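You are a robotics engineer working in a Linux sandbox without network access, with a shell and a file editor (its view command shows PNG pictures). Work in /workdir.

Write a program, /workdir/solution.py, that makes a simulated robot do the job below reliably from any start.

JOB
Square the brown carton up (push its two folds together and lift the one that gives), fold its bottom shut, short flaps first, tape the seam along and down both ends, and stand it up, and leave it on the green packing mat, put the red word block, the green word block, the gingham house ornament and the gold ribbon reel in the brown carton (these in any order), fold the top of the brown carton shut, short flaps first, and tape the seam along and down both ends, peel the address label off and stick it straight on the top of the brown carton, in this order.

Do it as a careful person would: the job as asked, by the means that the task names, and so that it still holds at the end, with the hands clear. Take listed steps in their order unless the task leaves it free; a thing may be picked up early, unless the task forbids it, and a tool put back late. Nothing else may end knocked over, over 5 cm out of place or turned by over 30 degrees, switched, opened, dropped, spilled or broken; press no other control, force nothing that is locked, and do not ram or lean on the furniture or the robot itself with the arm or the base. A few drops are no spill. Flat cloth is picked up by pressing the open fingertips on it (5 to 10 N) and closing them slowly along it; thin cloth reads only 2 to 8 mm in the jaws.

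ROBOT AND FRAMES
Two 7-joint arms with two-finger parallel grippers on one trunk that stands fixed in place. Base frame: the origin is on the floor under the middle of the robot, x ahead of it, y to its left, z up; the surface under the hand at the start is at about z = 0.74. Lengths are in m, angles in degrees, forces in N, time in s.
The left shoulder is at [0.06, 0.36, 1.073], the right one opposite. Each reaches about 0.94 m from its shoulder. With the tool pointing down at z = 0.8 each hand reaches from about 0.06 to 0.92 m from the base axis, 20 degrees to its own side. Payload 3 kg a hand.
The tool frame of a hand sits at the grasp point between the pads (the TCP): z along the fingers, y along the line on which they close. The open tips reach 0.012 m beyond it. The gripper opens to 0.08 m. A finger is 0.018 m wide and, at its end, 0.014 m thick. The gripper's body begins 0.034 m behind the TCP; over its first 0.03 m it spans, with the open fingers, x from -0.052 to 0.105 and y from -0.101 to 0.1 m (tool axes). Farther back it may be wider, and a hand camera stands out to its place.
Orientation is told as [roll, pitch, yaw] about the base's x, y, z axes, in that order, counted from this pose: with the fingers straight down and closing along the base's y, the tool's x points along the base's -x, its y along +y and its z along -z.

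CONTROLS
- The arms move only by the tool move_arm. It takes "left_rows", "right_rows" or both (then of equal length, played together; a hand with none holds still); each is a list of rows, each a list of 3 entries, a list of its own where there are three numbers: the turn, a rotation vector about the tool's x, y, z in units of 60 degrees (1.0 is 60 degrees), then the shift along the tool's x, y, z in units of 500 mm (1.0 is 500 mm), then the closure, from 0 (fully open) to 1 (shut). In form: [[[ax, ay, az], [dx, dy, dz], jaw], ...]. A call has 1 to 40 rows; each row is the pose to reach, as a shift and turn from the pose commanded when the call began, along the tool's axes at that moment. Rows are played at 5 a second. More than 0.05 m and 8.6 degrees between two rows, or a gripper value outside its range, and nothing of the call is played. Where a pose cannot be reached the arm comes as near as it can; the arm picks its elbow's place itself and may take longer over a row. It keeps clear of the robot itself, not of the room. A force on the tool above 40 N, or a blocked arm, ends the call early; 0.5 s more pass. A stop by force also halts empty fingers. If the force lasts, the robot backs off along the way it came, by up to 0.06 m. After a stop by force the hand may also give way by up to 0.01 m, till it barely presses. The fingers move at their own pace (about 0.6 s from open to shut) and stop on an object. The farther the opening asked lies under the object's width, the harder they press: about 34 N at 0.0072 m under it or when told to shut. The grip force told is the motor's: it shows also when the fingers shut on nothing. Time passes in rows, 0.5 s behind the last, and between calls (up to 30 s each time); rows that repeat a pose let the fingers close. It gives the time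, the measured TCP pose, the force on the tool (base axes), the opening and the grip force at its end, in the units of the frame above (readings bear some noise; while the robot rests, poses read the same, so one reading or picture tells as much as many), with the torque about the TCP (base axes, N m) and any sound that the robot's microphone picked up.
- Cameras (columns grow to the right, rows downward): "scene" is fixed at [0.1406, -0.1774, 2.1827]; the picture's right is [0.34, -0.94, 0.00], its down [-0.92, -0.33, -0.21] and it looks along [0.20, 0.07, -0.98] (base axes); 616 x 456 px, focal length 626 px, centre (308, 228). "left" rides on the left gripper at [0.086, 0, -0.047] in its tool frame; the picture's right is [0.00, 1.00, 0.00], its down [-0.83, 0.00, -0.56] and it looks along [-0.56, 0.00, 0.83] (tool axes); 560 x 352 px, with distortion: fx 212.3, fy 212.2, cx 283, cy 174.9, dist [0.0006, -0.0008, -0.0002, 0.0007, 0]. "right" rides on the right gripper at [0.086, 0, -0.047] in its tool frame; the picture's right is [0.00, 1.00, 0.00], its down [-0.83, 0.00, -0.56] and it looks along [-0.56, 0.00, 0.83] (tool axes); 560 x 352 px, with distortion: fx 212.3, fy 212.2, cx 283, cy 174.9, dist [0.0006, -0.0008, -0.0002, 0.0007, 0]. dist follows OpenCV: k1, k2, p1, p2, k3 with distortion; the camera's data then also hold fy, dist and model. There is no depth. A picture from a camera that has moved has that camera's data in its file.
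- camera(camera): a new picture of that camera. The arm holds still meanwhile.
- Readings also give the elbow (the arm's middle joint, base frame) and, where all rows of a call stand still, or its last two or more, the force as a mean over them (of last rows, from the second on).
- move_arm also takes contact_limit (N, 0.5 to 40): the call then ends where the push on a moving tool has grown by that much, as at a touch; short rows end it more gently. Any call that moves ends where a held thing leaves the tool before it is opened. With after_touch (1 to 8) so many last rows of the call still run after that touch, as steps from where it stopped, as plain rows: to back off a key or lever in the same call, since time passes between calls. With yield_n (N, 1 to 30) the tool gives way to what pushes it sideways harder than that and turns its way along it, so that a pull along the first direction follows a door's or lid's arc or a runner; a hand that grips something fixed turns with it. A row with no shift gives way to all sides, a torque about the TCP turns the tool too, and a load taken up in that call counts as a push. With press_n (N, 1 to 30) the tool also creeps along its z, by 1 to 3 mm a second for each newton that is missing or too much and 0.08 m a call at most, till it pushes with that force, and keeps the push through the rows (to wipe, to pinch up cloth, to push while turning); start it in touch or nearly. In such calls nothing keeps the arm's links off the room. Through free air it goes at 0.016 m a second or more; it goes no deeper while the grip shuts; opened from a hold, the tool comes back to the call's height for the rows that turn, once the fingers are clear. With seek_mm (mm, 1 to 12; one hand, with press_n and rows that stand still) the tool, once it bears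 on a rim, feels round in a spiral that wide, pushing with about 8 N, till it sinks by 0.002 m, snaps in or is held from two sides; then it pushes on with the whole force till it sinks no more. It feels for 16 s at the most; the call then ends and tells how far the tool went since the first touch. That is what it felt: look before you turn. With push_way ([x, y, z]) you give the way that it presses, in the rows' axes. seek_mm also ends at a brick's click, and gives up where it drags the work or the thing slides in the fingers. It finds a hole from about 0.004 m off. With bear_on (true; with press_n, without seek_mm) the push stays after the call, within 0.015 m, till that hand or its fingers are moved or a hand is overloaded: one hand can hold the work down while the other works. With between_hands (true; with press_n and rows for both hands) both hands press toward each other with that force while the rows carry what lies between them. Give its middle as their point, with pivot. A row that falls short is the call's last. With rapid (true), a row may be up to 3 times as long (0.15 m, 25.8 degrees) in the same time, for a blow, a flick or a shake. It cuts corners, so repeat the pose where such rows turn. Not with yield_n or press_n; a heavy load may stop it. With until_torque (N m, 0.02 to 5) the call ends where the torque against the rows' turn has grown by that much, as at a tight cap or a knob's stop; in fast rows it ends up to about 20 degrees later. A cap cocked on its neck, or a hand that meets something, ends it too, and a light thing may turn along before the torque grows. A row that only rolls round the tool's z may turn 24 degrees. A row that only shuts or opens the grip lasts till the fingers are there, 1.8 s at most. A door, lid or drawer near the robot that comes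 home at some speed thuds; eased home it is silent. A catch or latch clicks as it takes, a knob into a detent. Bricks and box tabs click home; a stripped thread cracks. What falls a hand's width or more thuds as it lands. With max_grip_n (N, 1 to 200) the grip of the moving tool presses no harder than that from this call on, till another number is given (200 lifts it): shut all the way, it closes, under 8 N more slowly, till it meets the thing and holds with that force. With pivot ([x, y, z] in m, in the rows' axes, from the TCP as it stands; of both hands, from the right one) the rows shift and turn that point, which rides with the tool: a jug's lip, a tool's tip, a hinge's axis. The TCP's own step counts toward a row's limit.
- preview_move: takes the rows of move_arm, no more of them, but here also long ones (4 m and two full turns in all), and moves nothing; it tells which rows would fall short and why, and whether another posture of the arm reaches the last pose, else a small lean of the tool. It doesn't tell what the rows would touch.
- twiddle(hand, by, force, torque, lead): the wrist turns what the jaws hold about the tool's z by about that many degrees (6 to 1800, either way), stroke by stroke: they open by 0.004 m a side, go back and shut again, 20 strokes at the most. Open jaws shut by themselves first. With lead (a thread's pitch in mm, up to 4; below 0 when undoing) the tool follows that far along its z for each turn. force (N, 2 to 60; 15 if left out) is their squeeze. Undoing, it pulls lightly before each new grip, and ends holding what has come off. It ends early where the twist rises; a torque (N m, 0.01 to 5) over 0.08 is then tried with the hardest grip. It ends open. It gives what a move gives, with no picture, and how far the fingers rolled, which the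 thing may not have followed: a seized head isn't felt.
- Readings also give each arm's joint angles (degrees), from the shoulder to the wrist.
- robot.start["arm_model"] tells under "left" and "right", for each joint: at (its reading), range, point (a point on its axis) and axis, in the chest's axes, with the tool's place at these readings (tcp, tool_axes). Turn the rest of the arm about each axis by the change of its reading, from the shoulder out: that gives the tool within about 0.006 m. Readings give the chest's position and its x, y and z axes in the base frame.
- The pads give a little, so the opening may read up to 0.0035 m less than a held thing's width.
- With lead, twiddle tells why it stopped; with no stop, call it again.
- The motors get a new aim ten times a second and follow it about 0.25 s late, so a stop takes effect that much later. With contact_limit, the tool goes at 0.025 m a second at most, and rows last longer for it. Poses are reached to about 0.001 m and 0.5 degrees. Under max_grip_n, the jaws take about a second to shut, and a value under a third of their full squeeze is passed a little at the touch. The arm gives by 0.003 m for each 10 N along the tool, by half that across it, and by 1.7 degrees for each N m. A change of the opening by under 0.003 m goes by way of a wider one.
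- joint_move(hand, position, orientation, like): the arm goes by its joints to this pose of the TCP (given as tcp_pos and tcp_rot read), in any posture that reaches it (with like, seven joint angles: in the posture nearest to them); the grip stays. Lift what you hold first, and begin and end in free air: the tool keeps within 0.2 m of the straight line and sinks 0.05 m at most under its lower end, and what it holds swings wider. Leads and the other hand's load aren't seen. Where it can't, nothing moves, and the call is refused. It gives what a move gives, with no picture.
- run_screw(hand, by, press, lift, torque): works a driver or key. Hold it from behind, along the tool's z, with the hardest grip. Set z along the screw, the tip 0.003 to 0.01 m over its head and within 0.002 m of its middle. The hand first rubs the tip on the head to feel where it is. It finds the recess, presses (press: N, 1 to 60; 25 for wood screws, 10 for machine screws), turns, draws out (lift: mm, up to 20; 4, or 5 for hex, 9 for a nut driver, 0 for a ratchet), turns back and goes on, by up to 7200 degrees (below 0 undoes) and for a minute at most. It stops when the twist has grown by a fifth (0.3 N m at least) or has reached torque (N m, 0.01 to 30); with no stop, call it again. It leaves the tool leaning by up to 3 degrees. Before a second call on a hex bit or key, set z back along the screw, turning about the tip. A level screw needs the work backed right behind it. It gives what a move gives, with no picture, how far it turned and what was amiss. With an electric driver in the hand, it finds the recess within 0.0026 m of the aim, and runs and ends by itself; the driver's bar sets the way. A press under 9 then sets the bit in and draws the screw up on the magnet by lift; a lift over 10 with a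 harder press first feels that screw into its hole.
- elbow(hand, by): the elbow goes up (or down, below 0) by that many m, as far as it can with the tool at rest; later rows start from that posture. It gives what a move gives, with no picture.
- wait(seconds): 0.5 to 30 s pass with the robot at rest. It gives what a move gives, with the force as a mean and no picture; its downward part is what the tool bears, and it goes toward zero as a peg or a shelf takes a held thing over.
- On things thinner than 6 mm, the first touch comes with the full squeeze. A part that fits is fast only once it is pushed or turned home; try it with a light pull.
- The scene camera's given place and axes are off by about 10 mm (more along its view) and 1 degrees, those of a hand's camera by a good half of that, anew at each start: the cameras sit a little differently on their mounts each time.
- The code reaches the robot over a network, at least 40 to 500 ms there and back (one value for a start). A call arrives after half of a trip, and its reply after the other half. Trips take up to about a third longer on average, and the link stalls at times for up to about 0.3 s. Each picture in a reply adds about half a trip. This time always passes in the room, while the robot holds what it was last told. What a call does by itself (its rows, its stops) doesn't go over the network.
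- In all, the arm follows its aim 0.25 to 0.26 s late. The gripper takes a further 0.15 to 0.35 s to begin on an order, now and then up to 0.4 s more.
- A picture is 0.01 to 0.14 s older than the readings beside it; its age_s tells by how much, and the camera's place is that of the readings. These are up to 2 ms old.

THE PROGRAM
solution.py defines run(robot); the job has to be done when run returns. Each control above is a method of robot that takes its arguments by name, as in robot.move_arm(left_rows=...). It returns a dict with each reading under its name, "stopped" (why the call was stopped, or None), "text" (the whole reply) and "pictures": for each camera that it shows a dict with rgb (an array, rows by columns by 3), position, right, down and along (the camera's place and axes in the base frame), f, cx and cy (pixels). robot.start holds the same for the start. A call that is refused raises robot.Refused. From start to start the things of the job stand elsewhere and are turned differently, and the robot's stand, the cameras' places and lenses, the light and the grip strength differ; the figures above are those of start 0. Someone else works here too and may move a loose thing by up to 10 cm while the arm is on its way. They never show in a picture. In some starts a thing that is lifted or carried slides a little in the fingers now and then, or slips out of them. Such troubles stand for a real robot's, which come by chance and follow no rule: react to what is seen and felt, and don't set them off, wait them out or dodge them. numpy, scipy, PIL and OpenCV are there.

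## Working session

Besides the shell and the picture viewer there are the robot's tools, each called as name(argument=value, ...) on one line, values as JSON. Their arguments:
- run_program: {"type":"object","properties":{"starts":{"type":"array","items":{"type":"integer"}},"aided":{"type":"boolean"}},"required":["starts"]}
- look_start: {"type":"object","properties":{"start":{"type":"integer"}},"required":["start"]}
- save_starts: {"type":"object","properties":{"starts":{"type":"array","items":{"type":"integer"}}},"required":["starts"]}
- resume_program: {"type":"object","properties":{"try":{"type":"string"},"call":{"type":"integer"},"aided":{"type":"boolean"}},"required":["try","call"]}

Start 0 reads:
t: 0.0
left_tcp_pos: [0.6052, 0.2779, 0.9842]
left_tcp_rot: [0.0, 0.0, 0.0]
left_contact_force: [-0.6, 0.7, 0.3]
left_ft_torque: [0.01, -0.01, 0.02]
left_grip_width: 0.0803
left_grip_force: 0.1
left_joint angles: [5.7, 6.5, 2.9, 124.0, -0.4, 49.5, 8.9]
left_elbow: [0.1785, 0.3457, 1.379]
right_tcp_pos: [0.5826, -0.338, 1.0219]
right_tcp_rot: [0.0, 0.0, 0.0]
right_contact_force: [0.1, -0.6, -1.0]
right_ft_torque: [0.01, 0.02, 0.0]
right_grip_width: 0.0801
right_grip_force: 0.0
right_joint angles: [3.3, -1.0, -0.9, 127.4, 0.0, 53.6, 2.4]
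right_elbow: [0.1375, -0.357, 1.3904]
chest position: [-0.0, -0.0001, 1.0729]
chest axes: [[1.0, 0.0004, 0.0], [-0.0004, 1.0, 0.0], [0.0, 0.0, 1.0]]
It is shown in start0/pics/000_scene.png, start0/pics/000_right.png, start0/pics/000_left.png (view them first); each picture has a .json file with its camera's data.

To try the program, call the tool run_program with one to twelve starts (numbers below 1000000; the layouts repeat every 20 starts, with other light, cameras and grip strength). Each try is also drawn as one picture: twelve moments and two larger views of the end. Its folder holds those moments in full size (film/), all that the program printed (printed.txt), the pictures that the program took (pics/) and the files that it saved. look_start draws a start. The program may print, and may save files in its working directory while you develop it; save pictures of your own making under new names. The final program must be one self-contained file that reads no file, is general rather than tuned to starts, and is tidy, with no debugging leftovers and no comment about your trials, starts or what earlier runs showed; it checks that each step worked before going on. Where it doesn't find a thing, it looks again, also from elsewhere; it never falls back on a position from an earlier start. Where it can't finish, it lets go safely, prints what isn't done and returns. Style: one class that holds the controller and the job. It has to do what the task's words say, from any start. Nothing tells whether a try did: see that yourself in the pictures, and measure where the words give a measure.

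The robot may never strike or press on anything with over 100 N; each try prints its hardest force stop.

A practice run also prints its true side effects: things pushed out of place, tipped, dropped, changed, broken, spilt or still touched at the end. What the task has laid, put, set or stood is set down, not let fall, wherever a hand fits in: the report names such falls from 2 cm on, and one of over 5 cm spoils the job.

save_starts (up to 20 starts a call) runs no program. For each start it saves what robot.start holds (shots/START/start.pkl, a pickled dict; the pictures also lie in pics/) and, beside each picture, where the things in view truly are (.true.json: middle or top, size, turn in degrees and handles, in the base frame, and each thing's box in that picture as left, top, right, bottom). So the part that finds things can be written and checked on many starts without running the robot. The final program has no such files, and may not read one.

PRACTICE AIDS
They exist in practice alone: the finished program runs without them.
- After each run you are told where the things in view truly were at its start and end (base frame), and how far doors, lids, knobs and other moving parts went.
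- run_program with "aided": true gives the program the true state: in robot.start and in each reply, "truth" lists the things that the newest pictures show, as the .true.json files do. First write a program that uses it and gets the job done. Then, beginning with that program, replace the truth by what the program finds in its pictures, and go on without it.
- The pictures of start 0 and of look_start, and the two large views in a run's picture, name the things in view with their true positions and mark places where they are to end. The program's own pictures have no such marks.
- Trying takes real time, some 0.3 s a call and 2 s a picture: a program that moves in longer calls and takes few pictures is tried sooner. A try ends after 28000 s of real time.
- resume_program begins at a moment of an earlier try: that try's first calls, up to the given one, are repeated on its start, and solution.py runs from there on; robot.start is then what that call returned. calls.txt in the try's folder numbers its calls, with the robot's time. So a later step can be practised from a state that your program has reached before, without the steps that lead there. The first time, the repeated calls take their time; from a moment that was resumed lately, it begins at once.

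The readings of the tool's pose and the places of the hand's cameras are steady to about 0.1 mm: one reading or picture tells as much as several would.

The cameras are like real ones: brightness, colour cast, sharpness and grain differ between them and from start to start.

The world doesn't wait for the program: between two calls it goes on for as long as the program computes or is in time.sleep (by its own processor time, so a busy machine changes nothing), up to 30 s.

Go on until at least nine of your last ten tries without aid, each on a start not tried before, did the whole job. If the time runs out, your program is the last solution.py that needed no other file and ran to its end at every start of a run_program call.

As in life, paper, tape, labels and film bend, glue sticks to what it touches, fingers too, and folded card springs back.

```bash
cd /workdir; ls -laR . | head -50; nproc; free -g; python3 -c "import sys; print(sys.version)"; pip list 2>/dev/null | head -50
```

```text
.:
total 16
drwxr-xr-x  4 agent agent 4096 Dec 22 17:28 .
drwxr-xr-x 22 root  root  4096 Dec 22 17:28 ..
drwxr-xr-x  2 agent agent 4096 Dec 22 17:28 pics
drwxr-xr-x  3 agent agent 4096 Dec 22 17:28 start0

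./pics:
total 8
drwxr-xr-x 2 agent agent 4096 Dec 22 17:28 .
drwxr-xr-x 4 agent agent 4096 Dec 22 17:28 ..

./start0:
total 12
drwxr-xr-x 3 agent agent 4096 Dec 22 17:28 .
drwxr-xr-x 4 agent agent 4096 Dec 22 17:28 ..
drwxr-xr-x 2 agent agent 4096 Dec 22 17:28 pics

./start0/pics:
total 900
drwxr-xr-x 2 agent agent   4096 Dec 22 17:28 .
drwxr-xr-x 3 agent agent   4096 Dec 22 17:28 ..
-rw-r--r-- 1 agent agent    274 Jan  1  1970 000_left.json
-rw-r--r-- 1 agent agent 230394 Jan  1  1970 000_left.png
-rw-r--r-- 1 agent agent    276 Jan  1  1970 000_right.json
-rw-r--r-- 1 agent agent 244965 Jan  1  1970 000_right.png
-rw-r--r-- 1 agent agent    197 Jan  1  1970 000_scene.json
-rw-r--r-- 1 agent agent 420853 Jan  1  1970 000_scene.png
2
               total        used        free      shared  buff/cache   available
Mem:               3           0           3           0           0           3
Swap:              0           0           0
3.13.15 (main, Aug  5 2026, 12:25:43) [GCC 15.3.0]
```

View /workdir/start0/pics/000_scene.png

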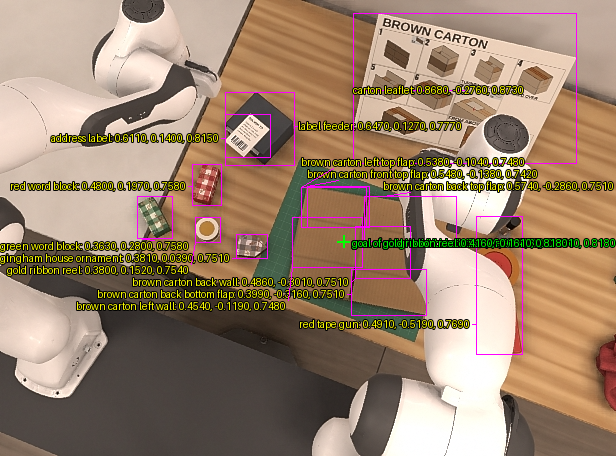

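View /workdir/start0/pics/000_right.png

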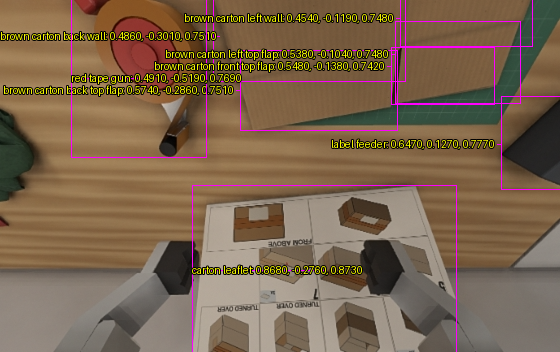

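View /workdir/start0/pics/000_left.png

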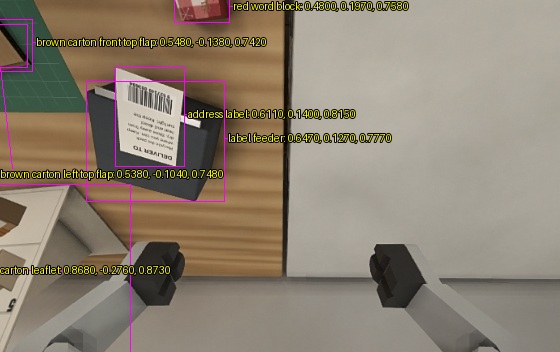

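save_starts(starts=[0,1,2,3,4,5,6,7,8,9,10,11,12,13,14,15,16,17,18,19])

```text
shots/0: start.pkl, pics/000_scene.true.json, pics/000_right.true.json, pics/000_left.true.json
shots/1: start.pkl, pics/000_scene.true.json, pics/000_right.true.json, pics/000_left.true.json
shots/2: start.pkl, pics/000_scene.true.json, pics/000_right.true.json, pics/000_left.true.json
shots/3: start.pkl, pics/000_scene.true.json, pics/000_right.true.json, pics/000_left.true.json
shots/4: start.pkl, pics/000_scene.true.json, pics/000_right.true.json, pics/000_left.true.json
shots/5: start.pkl, pics/000_scene.true.json, pics/000_right.true.json, pics/000_left.true.json
shots/6: start.pkl, pics/000_scene.true.json, pics/000_right.true.json, pics/000_left.true.json
shots/7: start.pkl, pics/000_scene.true.json, pics/000_right.true.json, pics/000_left.true.json
shots/8: start.pkl, pics/000_scene.true.json, pics/000_right.true.json, pics/000_left.true.json
shots/9: start.pkl, pics/000_scene.true.json, pics/000_right.true.json, pics/000_left.true.json
shots/10: start.pkl, pics/000_scene.true.json, pics/000_right.true.json, pics/000_left.true.json
shots/11: start.pkl, pics/000_scene.true.json, pics/000_right.true.json, pics/000_left.true.json
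shots/12: start.pkl, pics/000_scene.true.json, pics/000_right.true.json, pics/000_left.true.json
shots/13: start.pkl, pics/000_scene.true.json, pics/000_right.true.json, pics/000_left.true.json
shots/14: start.pkl, pics/000_scene.true.json, pics/000_right.true.json, pics/000_left.true.json
shots/15: start.pkl, pics/000_scene.true.json, pics/000_right.true.json, pics/000_left.true.json
shots/16: start.pkl, pics/000_scene.true.json, pics/000_right.true.json, pics/000_left.true.json
shots/17: start.pkl, pics/000_scene.true.json, pics/000_right.true.json, pics/000_left.true.json
shots/18: start.pkl, pics/000_scene.true.json, pics/000_right.true.json, pics/000_left.true.json
shots/19: start.pkl, pics/000_scene.true.json, pics/000_right.true.json, pics/000_left.true.json
```

```bash
cd /workdir; cat start0/pics/*.json; echo; python3 -c "
import numpy, scipy, cv2, PIL; print(numpy.__version__, scipy.__version__, cv2.__version__, PIL.__version__)
import importlib
for m in ['matplotlib','mujoco','torch','sklearn','skimage']:
    try: importlib.import_module(m); print(m,'ok')
    except Exception as e: print(m,'no')
"; ls -R shots | head -30
```

```text
{"position": [0.5181, 0.2779, 1.0327], "right": [-0.0012, 1.0, -0.0014], "down": [0.827, 0.0018, 0.5621], "along": [0.5621, -0.0005, -0.827], "f": 212.3, "cx": 283.0, "cy": 174.9, "fy": 212.2, "dist": [0.0006, -0.0008, -0.0002, 0.0007, 0], "model": "radial", "age_s": 0.048}{"position": [0.4973, -0.3385, 1.0695], "right": [-0.0015, 1.0, -0.0013], "down": [0.8269, 0.002, 0.5623], "along": [0.5623, -0.0002, -0.8269], "f": 212.3, "cx": 283.0, "cy": 174.9, "fy": 212.2, "dist": [0.0006, -0.0008, -0.0002, 0.0007, 0], "model": "radial", "age_s": 0.022}{"position": [0.1406, -0.1774, 2.1827], "right": [0.3407, -0.9402, 0.0], "down": [-0.919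, -0.3331, -0.211], "along": [0.1984, 0.0719, -0.9775], "f": 626.4, "cx": 308.0, "cy": 228.0, "age_s": 0.035}
2.3.5 1.16.1 4.12.0 12.3.0
matplotlib no
mujoco ok
torch no
sklearn no
skimage no
shots:
0
1
10
11
12
13
14
15
16
17
18
19
2
3
4
5
6
7
8
9

shots/0:
pics
start.pkl

shots/0/pics:
000_left.json
000_left.png
000_left.true.json
```

```bash
cd /workdir; cat shots/0/pics/000_scene.true.json; echo; python3 -c "
import pickle
d=pickle.load(open('shots/0/start.pkl','rb'))
for k,v in d.items():
    if k=='pictures':
        for c,p in v.items(): print(c,{a:(b if a!='rgb' else b.shape) for a,b in p.items()})
    else: print(k,':',v)
"
```

```text
{"time_s": 0.0, "things": [{"name": "green packing mat", "top": [0.466, -0.185, 0.74], "size": [0.4, 0.32], "yaw": -90.0}, {"name": "red word block", "centre": [0.48, 0.197, 0.758], "size": [0.085, 0.04, 0.036], "yaw": 6.0, "tilt": 0, "foot_top_z": [0.74, 0.776], "box": [192, 164, 221, 205]}, {"name": "brown carton inside", "top": [0.416, -0.161, 0.818], "size": [0.208, 0.138], "yaw": -80.0}, {"name": "green word block", "centre": [0.363, 0.28, 0.758], "size": [0.085, 0.04, 0.036], "yaw": -130.0, "tilt": 0, "foot_top_z": [0.74, 0.776], "box": [137, 196, 172, 238]}, {"name": "gingham house ornament", "centre": [0.381, 0.039, 0.751], "size": [0.05, 0.068, 0.022], "yaw": -166.0, "tilt": 0, "foot_top_z": [0.74, 0.762], "box": [236, 234, 267, 258]}, {"name": "gold ribbon reel", "centre": [0.38, 0.152, 0.754], "size": [0.054, 0.054, 0.028], "yaw": 53.0, "tilt": 0, "foot_top_z": [0.74, 0.768], "box": [195, 217, 220, 242]}, {"name": "address label", "centre": [0.611, 0.14, 0.815], "size": [0.06, 0.09, 0.0], "yaw": -110.0, "tilt": 0, "foot_top_z": [0.814, 0.816], "box": [225, 114, 270, 157]}, {"name": "label feeder", "centre": [0.647, 0.127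, 0.777], "size": [0.12, 0.118, 0.075], "yaw": -110.0, "tilt": 0, "foot_top_z": [0.74, 0.815], "box": [225, 92, 294, 165]}, {"name": "brown carton back top flap", "centre": [0.574, -0.286, 0.751], "handles": [[0.603, -0.28, 0.751]], "moves": "turns", "axis": [-0.17, 0.99, 0.0], "pivot": [0.536, -0.292, 0.751], "now": 0.0, "shut_open": [90.0, 0.0], "box": [364, 196, 456, 241]}, {"name": "brown carton back wall", "centre": [0.486, -0.301, 0.751], "moves": "turns", "axis": [-0.99, -0.17, 0.0], "pivot": [0.505, -0.409, 0.749], "now": 178.0, "shut_open": [90.0, 0.0], "box": [355, 226, 410, 278]}, {"name": "red tape gun", "centre": [0.491, -0.519, 0.769], "size": [0.307, 0.125, 0.058], "yaw": 24.0, "tilt": 0, "foot_top_z": [0.74, 0.798], "handles": [[0.413, -0.573, 0.769]], "box": [476, 216, 522, 354]}, {"name": "brown carton back bottom flap", "centre": [0.399, -0.316, 0.751], "handles": [[0.375, -0.356, 0.751]], "moves": "turns", "axis": [0.17, -0.99, 0.0], "pivot": [0.436, -0.31, 0.751], "now": 0.0, "shut_open": [90.0, 0.0], "box": [351, 269, 426, 315]}, {"name": "brown carton front top flap", "centre": [0.548, -0.138, 0.742], "handles": [[0.577, -0.133, 0.742]], "moves": "turns", "axis": [0.17, -0.99, 0.0], "pivot": [0.51, -0.145, 0.742], "now": 0.0, "shut_open": [90.0, 0.0], "box": [307, 186, 369, 227]}, {"name": "carton leaflet", "centre": [0.868, -0.276, 0.873], "size": [0.42, 0.193, 0.265], "yaw": -83.0, "tilt": 0, "foot_top_z": [0.74, 1.005], "box": [353, 13, 576, 163]}, {"name": "brown carton left top flap", "centre": [0.538, -0.104, 0.748], "handles": [[0.567, -0.099, 0.748]], "moves": "turns", "axis": [-0.17, 0.98, -0.03], "pivot": [0.5, -0.111, 0.748], "now": 0.0, "shut_open": [90.0, 0.0], "box": [301, 187, 366, 227]}, {"name": "brown carton left wall", "centre":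 [0.454, -0.119, 0.748], "moves": "turns", "axis": [-0.99, -0.17, 0.0], "pivot": [0.467, -0.193, 0.749], "now": 2.0, "shut_open": [90.0, 0.0], "box": [292, 217, 362, 267]}]}
stopped : None
text : t: 0.0
left_tcp_pos: [0.6052, 0.2779, 0.9842]
left_tcp_rot: [0.0, 0.0, 0.0]
left_contact_force: [-0.6, 0.7, 0.3]
left_ft_torque: [0.01, -0.01, 0.02]
left_grip_width: 0.0803
left_grip_force: 0.1
left_joint angles: [5.7, 6.5, 2.9, 124.0, -0.4, 49.5, 8.9]
left_elbow: [0.1785, 0.3457, 1.379]
right_tcp_pos: [0.5826, -0.338, 1.0219]
right_tcp_rot: [0.0, 0.0, 0.0]
right_contact_force: [0.1, -0.6, -1.0]
right_ft_torque: [0.01, 0.02, 0.0]
right_grip_width: 0.0801
right_grip_force: 0.0
right_joint angles: [3.3, -1.0, -0.9, 127.4, 0.0, 53.6, 2.4]
right_elbow: [0.1375, -0.357, 1.3904]
chest position: [-0.0, -0.0001, 1.0729]
chest axes: [[1.0, 0.0004, 0.0], [-0.0004, 1.0, 0.0], [0.0, 0.0, 1.0]]
t : 0.0
left_tcp_pos : [0.6052, 0.2779, 0.9842]
left_tcp_rot : [0.0, 0.0, 0.0]
left_contact_force : [-0.6, 0.7, 0.3]
left_ft_torque : [0.01, -0.01, 0.02]
left_grip_width : 0.0803
left_grip_force : 0.1
left_joint angles : [5.7, 6.5, 2.9, 124.0, -0.4, 49.5, 8.9]
left_elbow : [0.1785, 0.3457, 1.379]
right_tcp_pos : [0.5826, -0.338, 1.0219]
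right_tcp_rot : [0.0, 0.0, 0.0]
right_contact_force : [0.1, -0.6, -1.0]
right_ft_torque : [0.01, 0.02, 0.0]
right_grip_width : 0.0801
right_grip_force : 0.0
right_joint angles : [3.3, -1.0, -0.9, 127.4, 0.0, 53.6, 2.4]
right_elbow : [0.1375, -0.357, 1.3904]
chest position : [-0.0, -0.0001, 1.0729]
chest axes : [[1.0, 0.0004, 0.0], [-0.0004, 1.0, 0.0], [0.0, 0.0, 1.0]]
scene {'position': array([ 0.1406, -0.1774,  2.1827]), 'right': array([ 0.3407, -0.9402,  0.    ]), 'down': array([-0.919 , -0.3331, -0.211 ]), 'along': array([ 0.1984,  0.0719, -0.9775]), 'f': 626.4, 'cx': 308.0, 'cy': 228.0, 'age_s': 0.035, 'rgb': (456, 616, 3)}
right {'position': array([ 0.4973, -0.3385,  1.0695]), 'right': array([-0.0015,  1.    , -0.0013]), 'down': array([0.8269, 0.002 , 0.5623]), 'along': array([ 5.623e-01, -2.000e-04, -8.269e-01]), 'f': 212.3, 'cx': 283.0, 'cy': 174.9, 'fy': 212.2, 'dist': array([ 0.0006, -0.0008, -0.0002,  0.0007,  0.    ]), 'model': 'radial', 'age_s': 0.022, 'rgb': (352, 560, 3)}
left {'position': array([0.5181, 0.2779, 1.0327]), 'right': array([-0.0012,  1.    , -0.0014]), 'down': array([0.827 , 0.0018, 0.5621]), 'along': array([ 5.621e-01, -5.000e-04, -8.270e-01]), 'f': 212.3, 'cx': 283.0, 'cy': 174.9, 'fy': 212.2, 'dist': array([ 0.0006, -0.0008, -0.0002,  0.0007,  0.    ]), 'model': 'radial', 'age_s': 0.048, 'rgb': (352, 560, 3)}
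arm_model : {'left': {'at': [5.72, 6.51, 2.92, 123.96, -0.44, 49.54, 8.92], 'range': [[-164.0, 164.0], [-99.0, 99.0], [-164.0, 164.0], [6.0, 174.0], [-164.0, 164.0], [-33.0, 179.0], [-209.0, 119.0]], 'point': [[0.06, 0.36, 0.0], [0.06, 0.36, 0.0], [0.0956, 0.3564, 0.314], [0.1767, 0.3441, 0.3046], [0.5183, 0.2912, 0.1182], [0.5183, 0.2912, 0.1182], [0.6053, 0.2776, 0.0112]], 'axis': [[0.0, 0.0, -1.0], [0.0996, 0.995, 0.0], [-0.1127, 0.0113, -0.9936], [0.1498, 0.9887, -0.0058], [-0.7517, 0.1177, 0.6489], [0.1547, 0.988, 0.0], [0.0, 0.0, 1.0]], 'slides': [False, False, False, False, False, False, False], 'tcp': [0.6053, 0.2776, -0.0888], 'tool_axes': [[-1.0, -0.0004, 0.0], [-0.0004, 1.0, 0.0], [0.0, 0.0, -1.0]]}, 'right': {'at': [3.33, -1.04, -0.95, 127.44, -0.02, 53.59, 2.38], 'range': [[-164.0, 164.0], [-99.0, 99.0], [-164.0, 164.0], [6.0, 174.0], [-164.0, 164.0], [-33.0, 179.0], [-209.0, 119.0]], 'point': [[0.06, -0.36, 0.0], [0.06, -0.36, 0.0], [0.0543, -0.3603, 0.3159], [0.1367, -0.3569, 0.3174], [0.4944, -0.342, 0.156], [0.4944, -0.342, 0.156], [0.5824, -0.3383, 0.049]], 'axis': [[0.0, 0.0, 1.0], [-0.0581, 0.9983, 0.0], [-0.0181, -0.0011, 0.9998], [-0.0416, 0.9991, 0.0003], [0.8042, 0.0337, -0.5934], [-0.0418, 0.9991, 0.0], [0.0001, 0.0, -1.0]], 'slides': [False, False, False, False, False, False, False], 'tcp': [0.5824, -0.3383, -0.051], 'tool_axes': [[-1.0, -0.0003, -0.0001], [-0.0003, 1.0, 0.0], [0.0001, 0.0, -1.0]]}}
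```

```bash
cd /workdir; mkdir -p view; python3 -c "
import pickle, numpy as np, cv2
for g in range(2):
    ims=[]
    for s in range(g*10,g*10+10):
        d=pickle.load(open(f'shots/{s}/start.pkl','rb'))
        im=d['pictures']['scene']['rgb'].copy()
        im=cv2.resize(im,(462,342),interpolation=cv2.INTER_AREA)
        cv2.putText(im,str(s),(5,25),0,0.9,(255,255,0),2)
        ims.append(im)
    ims+= [np.zeros_like(ims[0])]*2
    M=np.vstack([np.hstack(ims[i*4:i*4+4]) for i in range(3)])
    cv2.imwrite(f'view/all{g}.png',M[:,:,::-1])
"
```

```text
(no output)
```

View /workdir/view/all0.png

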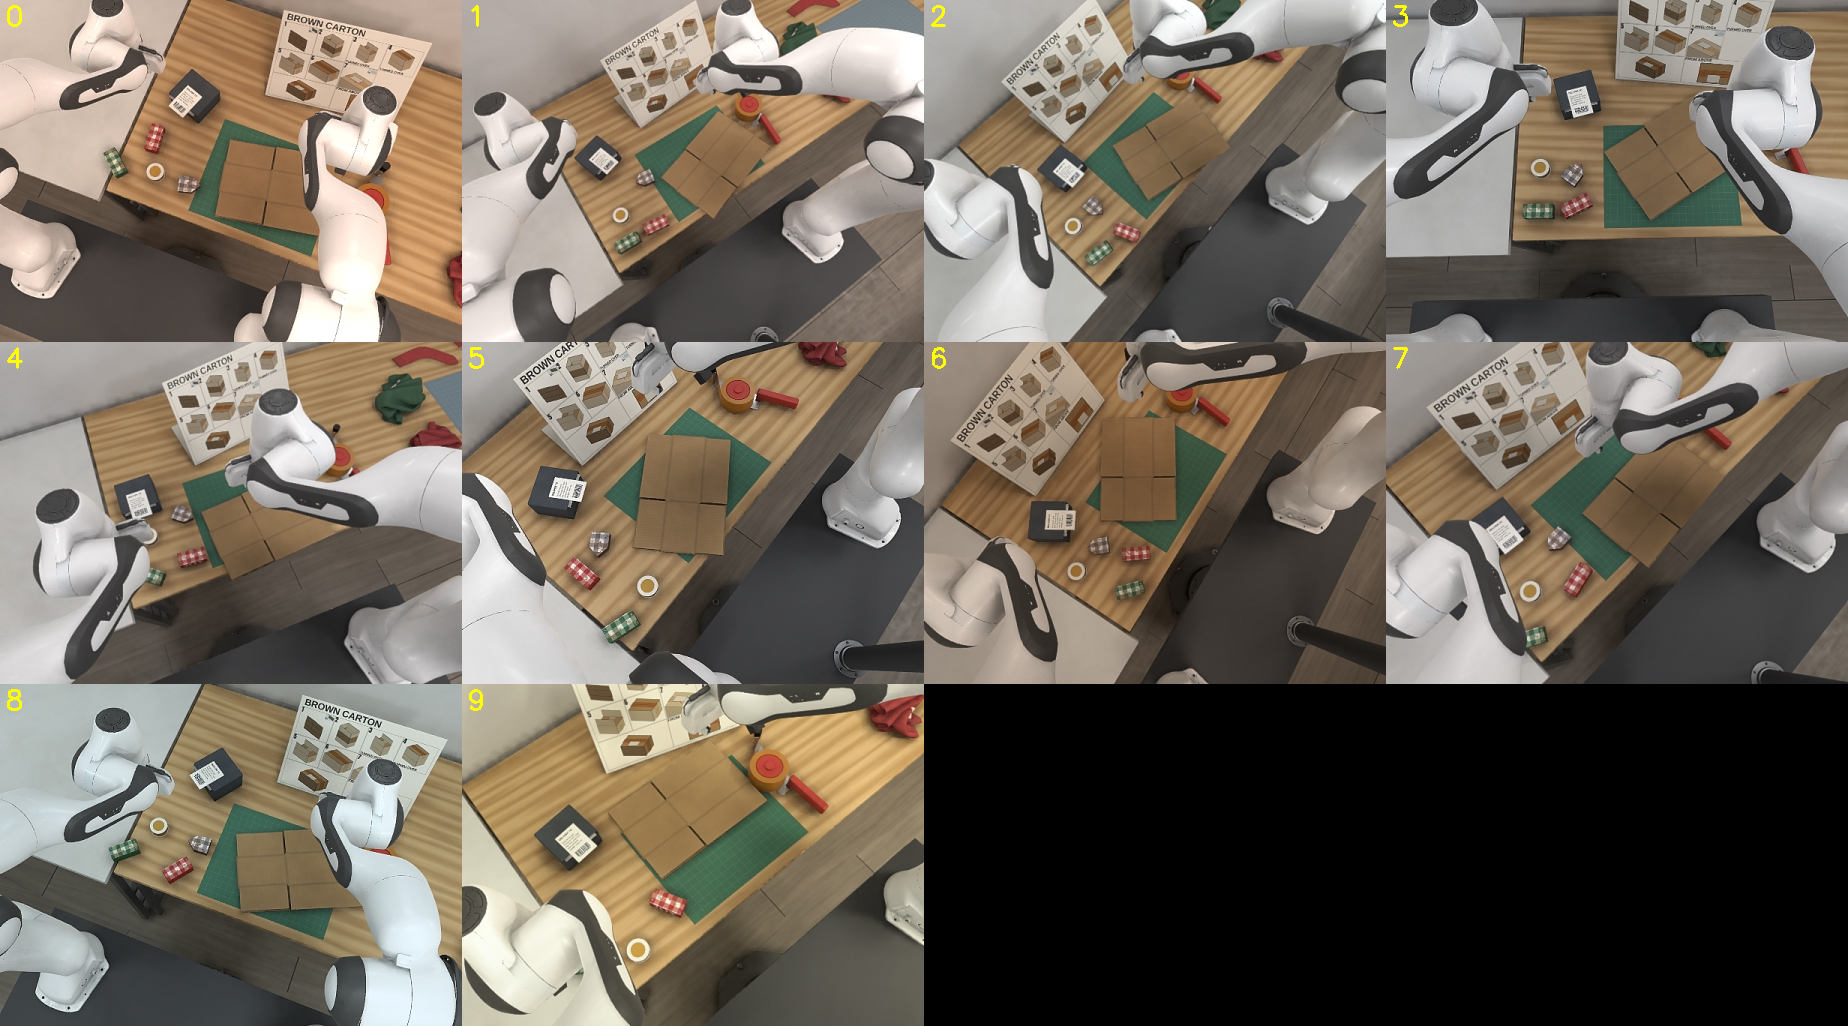

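View /workdir/view/all1.png

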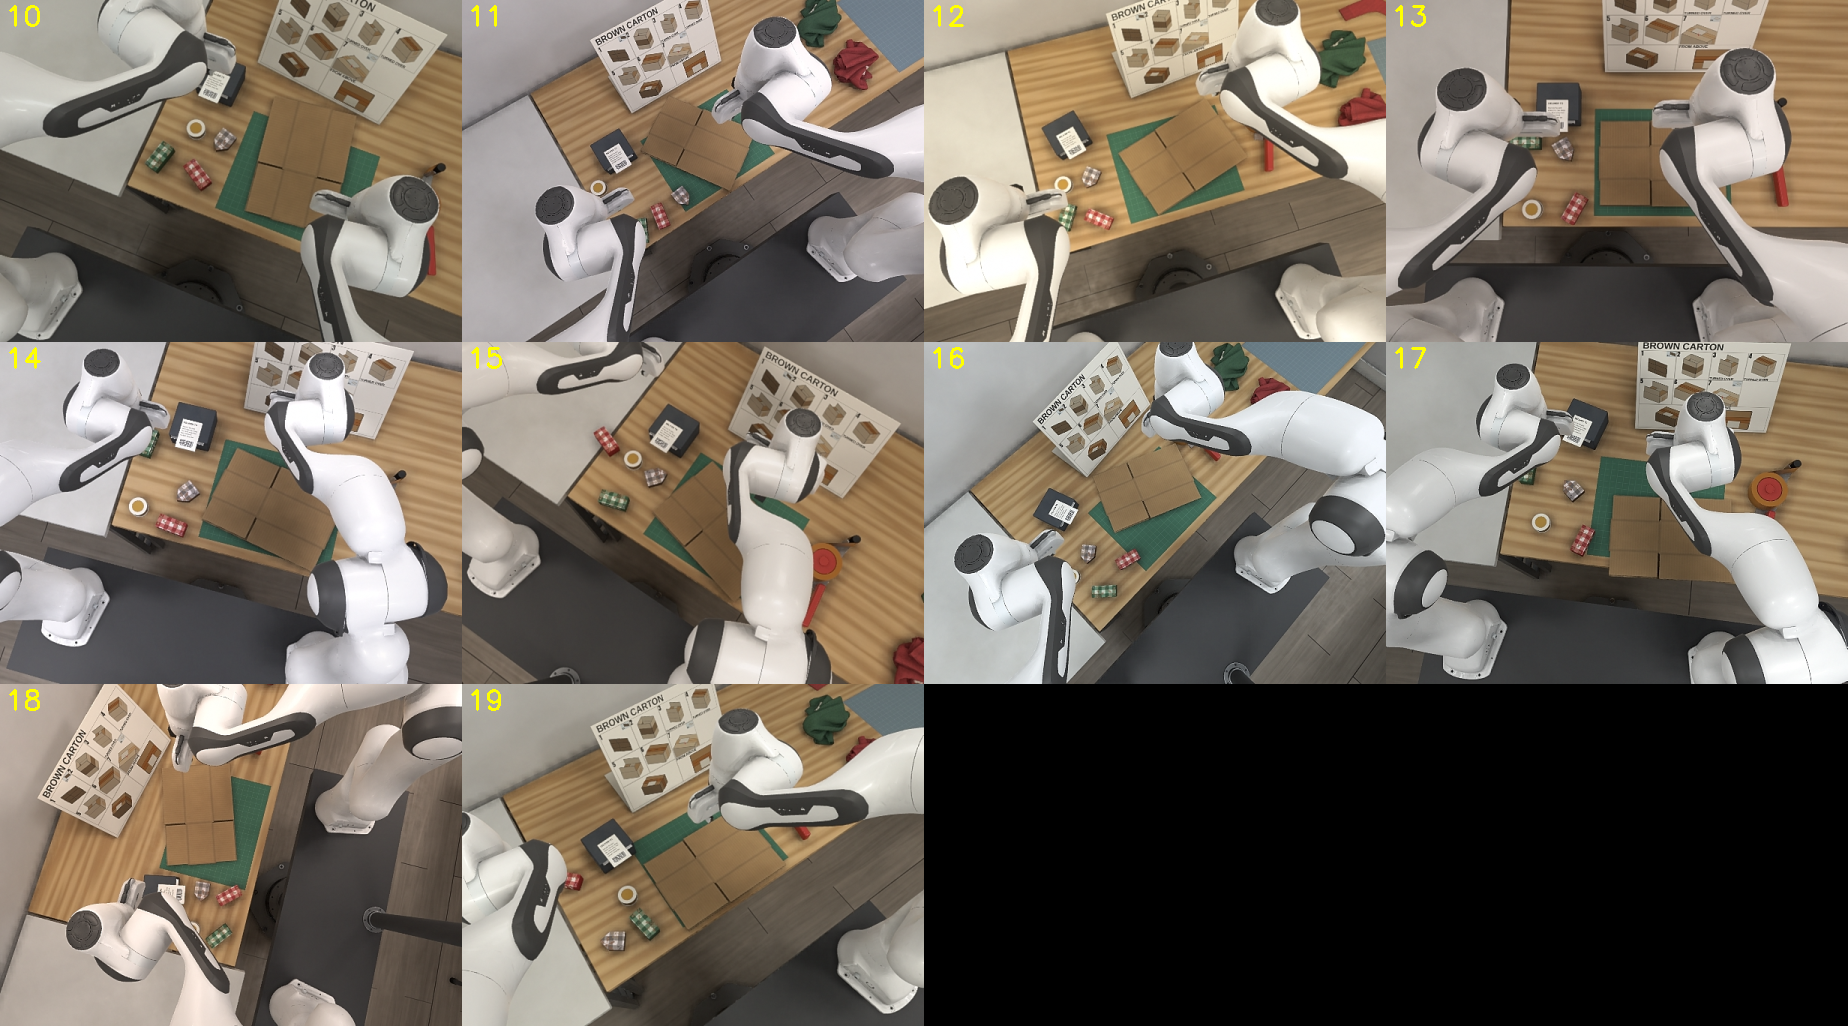

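```bash
cd /workdir; python3 -c "
import json
for s in range(20):
    T={}
    for c in ['left','right','scene']:
        for t in json.load(open(f'shots/{s}/pics/000_{c}.true.json'))['things']: T[t['name']]=t
    def g(n):
        t=T.get(n)
        if not t: return '--'
        p=t.get('centre',t.get('top'))
        return '(%.2f,%.2f,%d)'%(p[0],p[1],t['yaw'])
    print(s,'mat',g('green packing mat'),T['green packing mat']['top'][2],'in',g('brown carton inside'),T['brown carton inside']['size'],T['brown carton inside']['top'][2],'gun',g('red tape gun'),'lab',g('address label'),'leaf',g('carton leaflet'))
    print('     ',g('red word block'),g('green word block'),g('gingham house ornament'),g('gold ribbon reel'),[n for n in T if not n.startswith('brown') and n not in ['green packing mat','red tape gun','address label','carton leaflet','red word block','green word block','gingham house ornament','gold ribbon reel','label feeder']])
"
```

```text
0 mat (0.47,-0.18,-90) 0.74 in (0.42,-0.16,-80) [0.208, 0.138] 0.818 gun (0.49,-0.52,24) lab (0.61,0.14,-110) leaf (0.87,-0.28,-83)
      (0.48,0.20,6) (0.36,0.28,-130) (0.38,0.04,-166) (0.38,0.15,53) []
1 mat (0.47,-0.18,-90) 0.74 in (0.35,-0.17,-73) [0.208, 0.138] 0.818 gun (0.49,-0.47,-8) lab (0.63,0.12,-73) leaf (0.83,-0.27,-84)
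      (0.34,0.09,-98) (0.34,0.20,87) (0.51,0.03,-8) (0.44,0.17,-46) []
2 mat (0.52,-0.14,-90) 0.74 in (0.45,-0.12,-106) [0.208, 0.138] 0.818 gun (0.60,-0.45,-3) lab (0.65,0.13,-86) leaf (0.89,-0.15,-86)
      (0.38,0.14,21) (0.40,0.25,-101) (0.52,0.15,92) (0.53,0.25,137) []
3 mat (0.52,-0.23,-90) 0.74 in (0.50,-0.22,-58) [0.208, 0.138] 0.818 gun -- lab (0.72,0.03,-75) leaf --
      (0.42,0.04,-64) (0.41,0.15,-90) (0.52,0.05,-126) (0.54,0.15,-126) []
4 mat (0.57,-0.18,-90) 0.74 in (0.43,-0.13,-86) [0.208, 0.138] 0.818 gun -- lab (0.66,0.17,-90) leaf --
      (0.46,0.06,-95) (0.45,0.20,51) (0.60,0.04,140) (0.57,0.17,41) []
5 mat (0.47,-0.14,-90) 0.74 in (0.37,-0.06,-56) [0.208, 0.138] 0.818 gun -- lab (0.68,0.13,-60) leaf (0.83,-0.18,-93)
      (0.51,0.27,0) (0.33,0.30,72) (0.53,0.18,36) (0.35,0.18,-24) []
6 mat (0.47,-0.18,-90) 0.74 in (0.46,-0.14,-58) [0.208, 0.138] 0.818 gun (0.51,-0.48,-10) lab (0.63,0.11,-59) leaf --
      (0.39,0.07,-143) (0.34,0.17,46) (0.50,0.12,-48) (0.51,0.21,-178) []
7 mat (0.47,-0.09,-90) 0.74 in (0.34,-0.10,-86) [0.208, 0.138] 0.818 gun -- lab (0.58,0.23,-94) leaf --
      (0.36,0.17,104) (0.34,0.36,61) (0.48,0.13,5) (0.43,0.28,76) []
8 mat (0.52,-0.09,-90) 0.74 in (0.46,-0.10,-66) [0.208, 0.138] 0.818 gun (0.60,-0.39,21) lab (0.70,0.22,-126) leaf (0.89,-0.20,-90)
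      (0.40,0.19,143) (0.40,0.37,133) (0.50,0.17,4) (0.51,0.30,-47) []
9 mat (0.52,-0.09,-90) 0.74 in (0.58,-0.00,-91) [0.208, 0.138] 0.818 gun (0.52,-0.33,3) lab (0.69,0.22,-82) leaf (0.89,-0.19,-106)
      (0.44,0.13,-152) (0.45,0.38,58) (0.55,0.31,-9) (0.39,0.26,-7) []
10 mat (0.57,-0.18,-90) 0.74 in (0.55,-0.23,6) [0.208, 0.138] 0.818 gun (0.59,-0.53,17) lab (0.73,0.14,-93) leaf --
      (0.47,0.10,58) (0.48,0.22,165) (0.59,0.06,74) (0.60,0.15,19) []
11 mat (0.57,-0.18,-90) 0.74 in (0.64,-0.09,-147) [0.208, 0.138] 0.818 gun -- lab (0.68,0.12,-90) leaf --
      (0.44,0.10,170) (0.43,0.18,-26) (0.45,-0.00,96) (0.65,0.23,-152) []
12 mat (0.57,-0.09,-90) 0.74 in (0.52,-0.06,-73) [0.208, 0.138] 0.818 gun (0.59,-0.41,-20) lab (0.70,0.23,-75) leaf (0.95,-0.20,-84)
      (0.45,0.21,51) (0.48,0.31,-30) (0.59,0.20,52) (0.59,0.29,102) []
13 mat (0.47,-0.18,-90) 0.74 in (0.42,-0.11,-90) [0.208, 0.138] 0.818 gun -- lab (0.58,0.12,-90) leaf --
      (0.33,0.07,151) (0.52,0.21,91) (0.49,0.10,121) (0.33,0.19,-35) []
14 mat (0.47,-0.14,-90) 0.74 in (0.42,-0.05,-101) [0.208, 0.138] 0.818 gun -- lab (0.58,0.17,-90) leaf (0.83,-0.17,-90)
      (0.32,0.15,-96) (0.55,0.29,-4) (0.42,0.14,53) (0.35,0.26,-70) []
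15 mat (0.47,-0.14,-90) 0.74 in (0.43,-0.04,-104) [0.208, 0.138] 0.818 gun -- lab (0.58,0.17,-90) leaf (0.83,-0.17,-90)
      (0.48,0.33,70) (0.34,0.19,-73) (0.48,0.13,-130) (0.48,0.22,-108) []
16 mat (0.47,-0.23,-90) 0.74 in (0.53,-0.18,-113) [0.208, 0.138] 0.818 gun (0.56,-0.55,-5) lab (0.67,0.03,-71) leaf --
      (0.38,-0.02,-105) (0.36,0.12,46) (0.50,0.07,40) (0.48,0.17,-68) []
17 mat (0.47,-0.14,-90) 0.74 in (0.34,-0.11,-86) [0.208, 0.138] 0.818 gun -- lab (0.67,0.14,-106) leaf (0.84,-0.23,-85)
      (0.34,0.08,-18) (0.55,0.28,180) (0.50,0.14,-41) (0.38,0.21,-145) []
18 mat (0.47,-0.18,-90) 0.74 in (0.47,-0.16,-71) [0.208, 0.138] 0.818 gun (0.53,-0.50,-10) lab (0.55,0.09,-79) leaf (0.85,-0.28,-102)
      (0.36,0.05,42) (0.36,0.19,-128) (0.45,0.06,6) (0.45,0.19,-109) []
19 mat (0.57,-0.18,-90) 0.74 in (0.47,-0.10,-90) [0.208, 0.138] 0.818 gun -- lab (0.70,0.07,-85) leaf --
      (0.72,0.23,-134) (0.47,0.10,-170) (0.48,0.20,-34) (0.57,0.10,13) []
```

```bash
mkdir -p /workdir/dev; cd /workdir; cat > dev/base0.py <<'EOF'
import numpy as np, cv2
from scipy.spatial.transform import Rotation as Rot, Slerp
R0=np.diag([-1.,1.,-1.])
def R_of(rpy): return Rot.from_euler('xyz',rpy,degrees=True).as_matrix()@R0
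def rpy_of(R): return Rot.from_matrix(R@R0).as_euler('xyz',degrees=True)
CAM_P=np.array([0.086,0,-0.047])
def look_pose(cam, target, up_hint):
    al=np.array(target,float)-cam; al/=np.linalg.norm(al)
    r=np.array(up_hint,float); r-=al*(r@al); r/=np.linalg.norm(r)
    d=np.cross(al,r)
    C=np.array([[0,1,0],[-0.827,0,-0.562],[-0.562,0,0.827]]).T
    R=np.array([r,d,al]).T@C.T
    R=Rot.from_matrix(R).as_matrix()
    return np.array(cam)-R@CAM_P,R
EOF
cat dev/base0.py > solution.py; cat >> solution.py <<'EOF'
import time
def run(robot):
    print([a for a in dir(robot) if not a.startswith('_')])
    def look(hand,cam,tgt,right=(0,1,0)):
        p,R=look_pose(np.array(cam,float),tgt,right)
        try:
            t0=time.time()
            r=robot.joint_move(hand=hand,position=list(p),orientation=list(rpy_of(R)))
            print(time.time()-t0, r['t'], r['stopped'], r[hand+'_tcp_pos'], r[hand+'_tcp_rot'], p.round(3), rpy_of(R).round(1), r[hand+'_joint angles'])
        except robot.Refused as e:
            print('refused',e); return
        t0=time.time()
        r=robot.camera(camera=hand); print('cam',time.time()-t0, list(r.keys()))
    r=robot.move_arm(right_rows=[[[0,0,0],[0,0,-0.05],0]])
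    print(r['text']); print(list(r['pictures'].keys()))
    look('right',(0.60,-0.31,1.03),(0.85,-0.28,0.88))
    for y in (-0.17,-0.28,-0.39):
        look('right',(0.68,y-0.02,1.02),(0.86,y,0.94))
    for y in (-0.39,-0.28,-0.17):
        look('right',(0.65,y-0.02,0.95),(0.82,y,0.84))
    look('right',(0.47,-0.52,1.0),(0.49,-0.52,0.77))
    look('right',(0.45,-0.52,0.90),(0.58,-0.49,0.77))
    look('right',(0.58,-0.65,0.88),(0.58,-0.49,0.77),(-1,0,0))
    look('right',(0.58,-0.33,0.88),(0.58,-0.49,0.77),(1,0,0))
    look('right',(0.40,-0.22,1.05),(0.46,-0.22,0.74))
    look('left',(0.48,0.17,0.92),(0.62,0.14,0.8))
    look('left',(0.60,0.30,0.88),(0.62,0.14,0.8),(1,0,0))
    look('left',(0.35,0.15,1.0),(0.42,0.15,0.74))
EOF
```

```text
(no output)
```

run_program(starts=[0], aided=true)

```text
start 0: the program ran to its end; ended at 47 s after 31 calls; force stops 0; side effects: none; picture: runs/002_start0/film.png
truly, at the start (base frame, m): green packing mat top [0.466, -0.185, 0.74], turned -90.0 degrees; red word block middle [0.48, 0.197, 0.758], turned 6.0 degrees; brown carton inside top [0.416, -0.161, 0.818], turned -80.0 degrees; green word block middle [0.363, 0.28, 0.758], turned -130.0 degrees; gingham house ornament middle [0.381, 0.039, 0.751], turned -166.0 degrees; gold ribbon reel middle [0.38, 0.152, 0.754], turned 53.0 degrees; address label middle [0.611, 0.14, 0.815], turned -110.0 degrees; label feeder middle [0.647, 0.127, 0.777], turned -110.0 degrees; brown carton back top flap middle [0.574, -0.286, 0.751], turned to 0.0 degrees (shut 90.0, open 0.0); brown carton back wall middle [0.486, -0.301, 0.751], turned to 178.0 degrees (shut 90.0, open 0.0); red tape gun middle [0.491, -0.519, 0.769], turned 24.0 degrees; brown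 carton back bottom flap middle [0.399, -0.316, 0.751], turned to 0.0 degrees (shut 90.0, open 0.0); brown carton front top flap middle [0.548, -0.138, 0.742], turned to 0.0 degrees (shut 90.0, open 0.0); carton leaflet middle [0.868, -0.276, 0.873], turned -83.0 degrees; brown carton left top flap middle [0.538, -0.104, 0.748], turned to 0.0 degrees (shut 90.0, open 0.0); brown carton left wall middle [0.454, -0.119, 0.748], turned to 2.0 degrees (shut 90.0, open 0.0)
truly, at the end (base frame, m): brown carton middle [0.46, -0.153, 0.742], turned -80.0 degrees; green packing mat top [0.466, -0.185, 0.74], turned -90.0 degrees; red word block middle [0.48, 0.197, 0.758], turned 6.0 degrees; brown carton inside top [0.416, -0.161, 0.818], turned -80.0 degrees; green word block middle [0.363, 0.28, 0.758], turned -130.0 degrees; gingham house ornament middle [0.381, 0.039, 0.751], turned -166.0 degrees; gold ribbon reel middle [0.38, 0.152, 0.754], turned 53.0 degrees; address label middle [0.611, 0.14, 0.815], turned -110.0 degrees; brown carton back wall middle [0.486, -0.301, 0.751], turned to 178.0 degrees (shut 90.0, open 0.0); brown carton left wall middle [0.454, -0.119, 0.748], turned to 2.0 degrees (shut 90.0, open 0.0); brown carton back bottom flap middle [0.399, -0.316, 0.751], turned to 0.0 degrees (shut 90.0, open 0.0); brown carton front bottom flap middle [0.373, -0.169, 0.742], turned to 0.0 degrees (shut 90.0, open 0.0); brown carton left bottom flap middle [0.371, -0.133, 0.748], turned to 0.0 degrees (shut 90.0, open 0.0); brown carton back top flap middle [0.574, -0.286, 0.751], turned to 0.0 degrees (shut 90.0, open 0.0); brown carton front top flap middle [0.548, -0.138, 0.742], turned to 0.0 degrees (shut 90.0, open 0.0); brown carton left top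 flap middle [0.538, -0.104, 0.748], turned to 0.0 degrees (shut 90.0, open 0.0)
truly, parts that move: brown carton back top flap turns from 90 (shut) to 0 (open) degrees: 0 at the start, 0 to 0 on the way, 0 at the end; brown carton back wall turns from 90 (shut) to 0 (open) degrees: 178 at the start, 178 to 178 on the way, 178 at the end; brown carton back bottom flap turns from 90 (shut) to 0 (open) degrees: 0 at the start, 0 to 0 on the way, 0 at the end; brown carton front top flap turns from 90 (shut) to 0 (open) degrees: 0 at the start, 0 to 0 on the way, 0 at the end; brown carton left top flap turns from 90 (shut) to 0 (open) degrees: 0 at the start, 0 to 0 on the way, 0 at the end; brown carton left wall turns from 90 (shut) to 0 (open) degrees: 2 at the start, 2 to 2 on the way, 2 at the end; brown carton front bottom flap turns from 90 (shut) to 0 (open) degrees: 0 at the start, 0 to 0 on the way, 0 at the end; brown carton right wall turns from 90 (shut) to 0 (open) degrees: 2 at the start, 2 to 2 on the way, 2 at the end
 0.9404] [3.0, -23.1, 3.8] [ 0.747 -0.401  0.94 ] [  3.3 -23.    3.4] [-7.9, 24.9, 4.6, 112.4, 11.8, 20.6, -18.6]
cam 2.317150592803955 ['stopped', 'text', 'taken', 'truth', 'pictures']
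2.7159087657928467 13.7 None [0.7474, -0.2919, 0.9403] [3.2, -23.0, 3.7] [ 0.747 -0.291  0.94 ] [  3.3 -23.    3.4] [4.6, 25.1, 1.1, 112.4, 5.9, 19.4, -3.9]
cam 1.3877451419830322 ['stopped', 'text', 'taken', 'truth', 'pictures']
1.9175827503204346 15.6 None [0.7473, -0.1817, 0.9404] [3.1, -23.0, 3.7] [ 0.747 -0.181  0.94 ] [  3.3 -23.    3.4] [17.4, 27.9, -2.9, 107.9, -0.1, 21.1, 10.9]
cam 1.5386505126953125 ['stopped', 'text', 'taken', 'truth', 'pictures']
5.223383188247681 19.2 None [0.5225, -0.5195, 0.9167] [-0.2, 29.2, -0.1] [ 0.522 -0.52   0.917] [-0.  29.2  0. ] [-9.2, 18.0, -7.3, 116.4, -6.2, 73.8, -13.4]
cam 1.6777405738830566 ['stopped', 'text', 'taken', 'truth', 'pictures']
3.141512155532837 22.0 None [0.5427, -0.5057, 0.8709] [6.7, -11.0, 5.1] [ 0.542 -0.506  0.871] [  6.7 -11.1   5.3] [-2.2, 11.6, -14.1, 140.0, 33.0, 24.4, -51.3]
cam 2.331291675567627 ['stopped', 'text', 'taken', 'truth', 'pictures']
3.7121598720550537 25.3 None [0.5807, -0.5524, 0.8677] [0.0, -21.3, 90.1] [ 0.58  -0.553  0.867] [  0.  -21.3  90. ] [-61.8, 28.6, 38.1, 119.5, 2.6, 46.9, -117.9]
cam 2.468938112258911 ['stopped', 'text', 'taken', 'truth', 'pictures']
9.629511594772339 32.0 None [0.5805, -0.4269, 0.8674] [-0.2, -21.2, -90.0] [ 0.58  -0.427  0.867] [  0.  -21.3 -90. ] [-134.2, -23.7, 131.8, 133.3, -7.5, 30.9, 96.6]
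cam 2.4693386554718018 ['stopped', 'text', 'taken', 'truth', 'pictures']
3.9186174869537354 35.7 None [0.4612, -0.2192, 0.9732] [-0.2, 23.2, -0.3] [ 0.46  -0.22   0.973] [ 0.  23.2 -0. ] [-59.6, -2.5, 76.0, 132.0, 9.0, 71.2, 11.5]
cam 1.5541787147521973 ['stopped', 'text', 'taken', 'truth', 'pictures']
2.6543691158294678 38.2 None [0.5748, 0.1558, 0.8979] [-6.2, -15.6, -5.2] [0.574 0.156 0.898] [ -6.2 -15.5  -5.4] [35.7, 12.8, -12.5, 137.6, 15.9, 13.6, 2.9]
cam 2.1140663623809814 ['stopped', 'text', 'taken', 'truth', 'pictures']
4.974926471710205 42.2 None [0.6094, 0.2018, 0.881] [3.5, -29.5, -86.1] [0.61  0.202 0.881] [  3.3 -29.3 -85.9] [-33.7, 26.1, 46.3, 129.6, 24.4, 23.5, -99.1]
cam 1.594599723815918 ['stopped', 'text', 'taken', 'truth', 'pictures']
6.076187610626221 46.5 None [0.4154, 0.15, 0.9272] [0.1, 19.3, 0.1] [0.416 0.15  0.927] [ 0.  19.1  0. ] [16.3, -0.7, 11.0, 140.4, 10.4, 58.0, 20.5]
cam 2.093064069747925 ['stopped', 'text', 'taken', 'truth', 'pictures']
```

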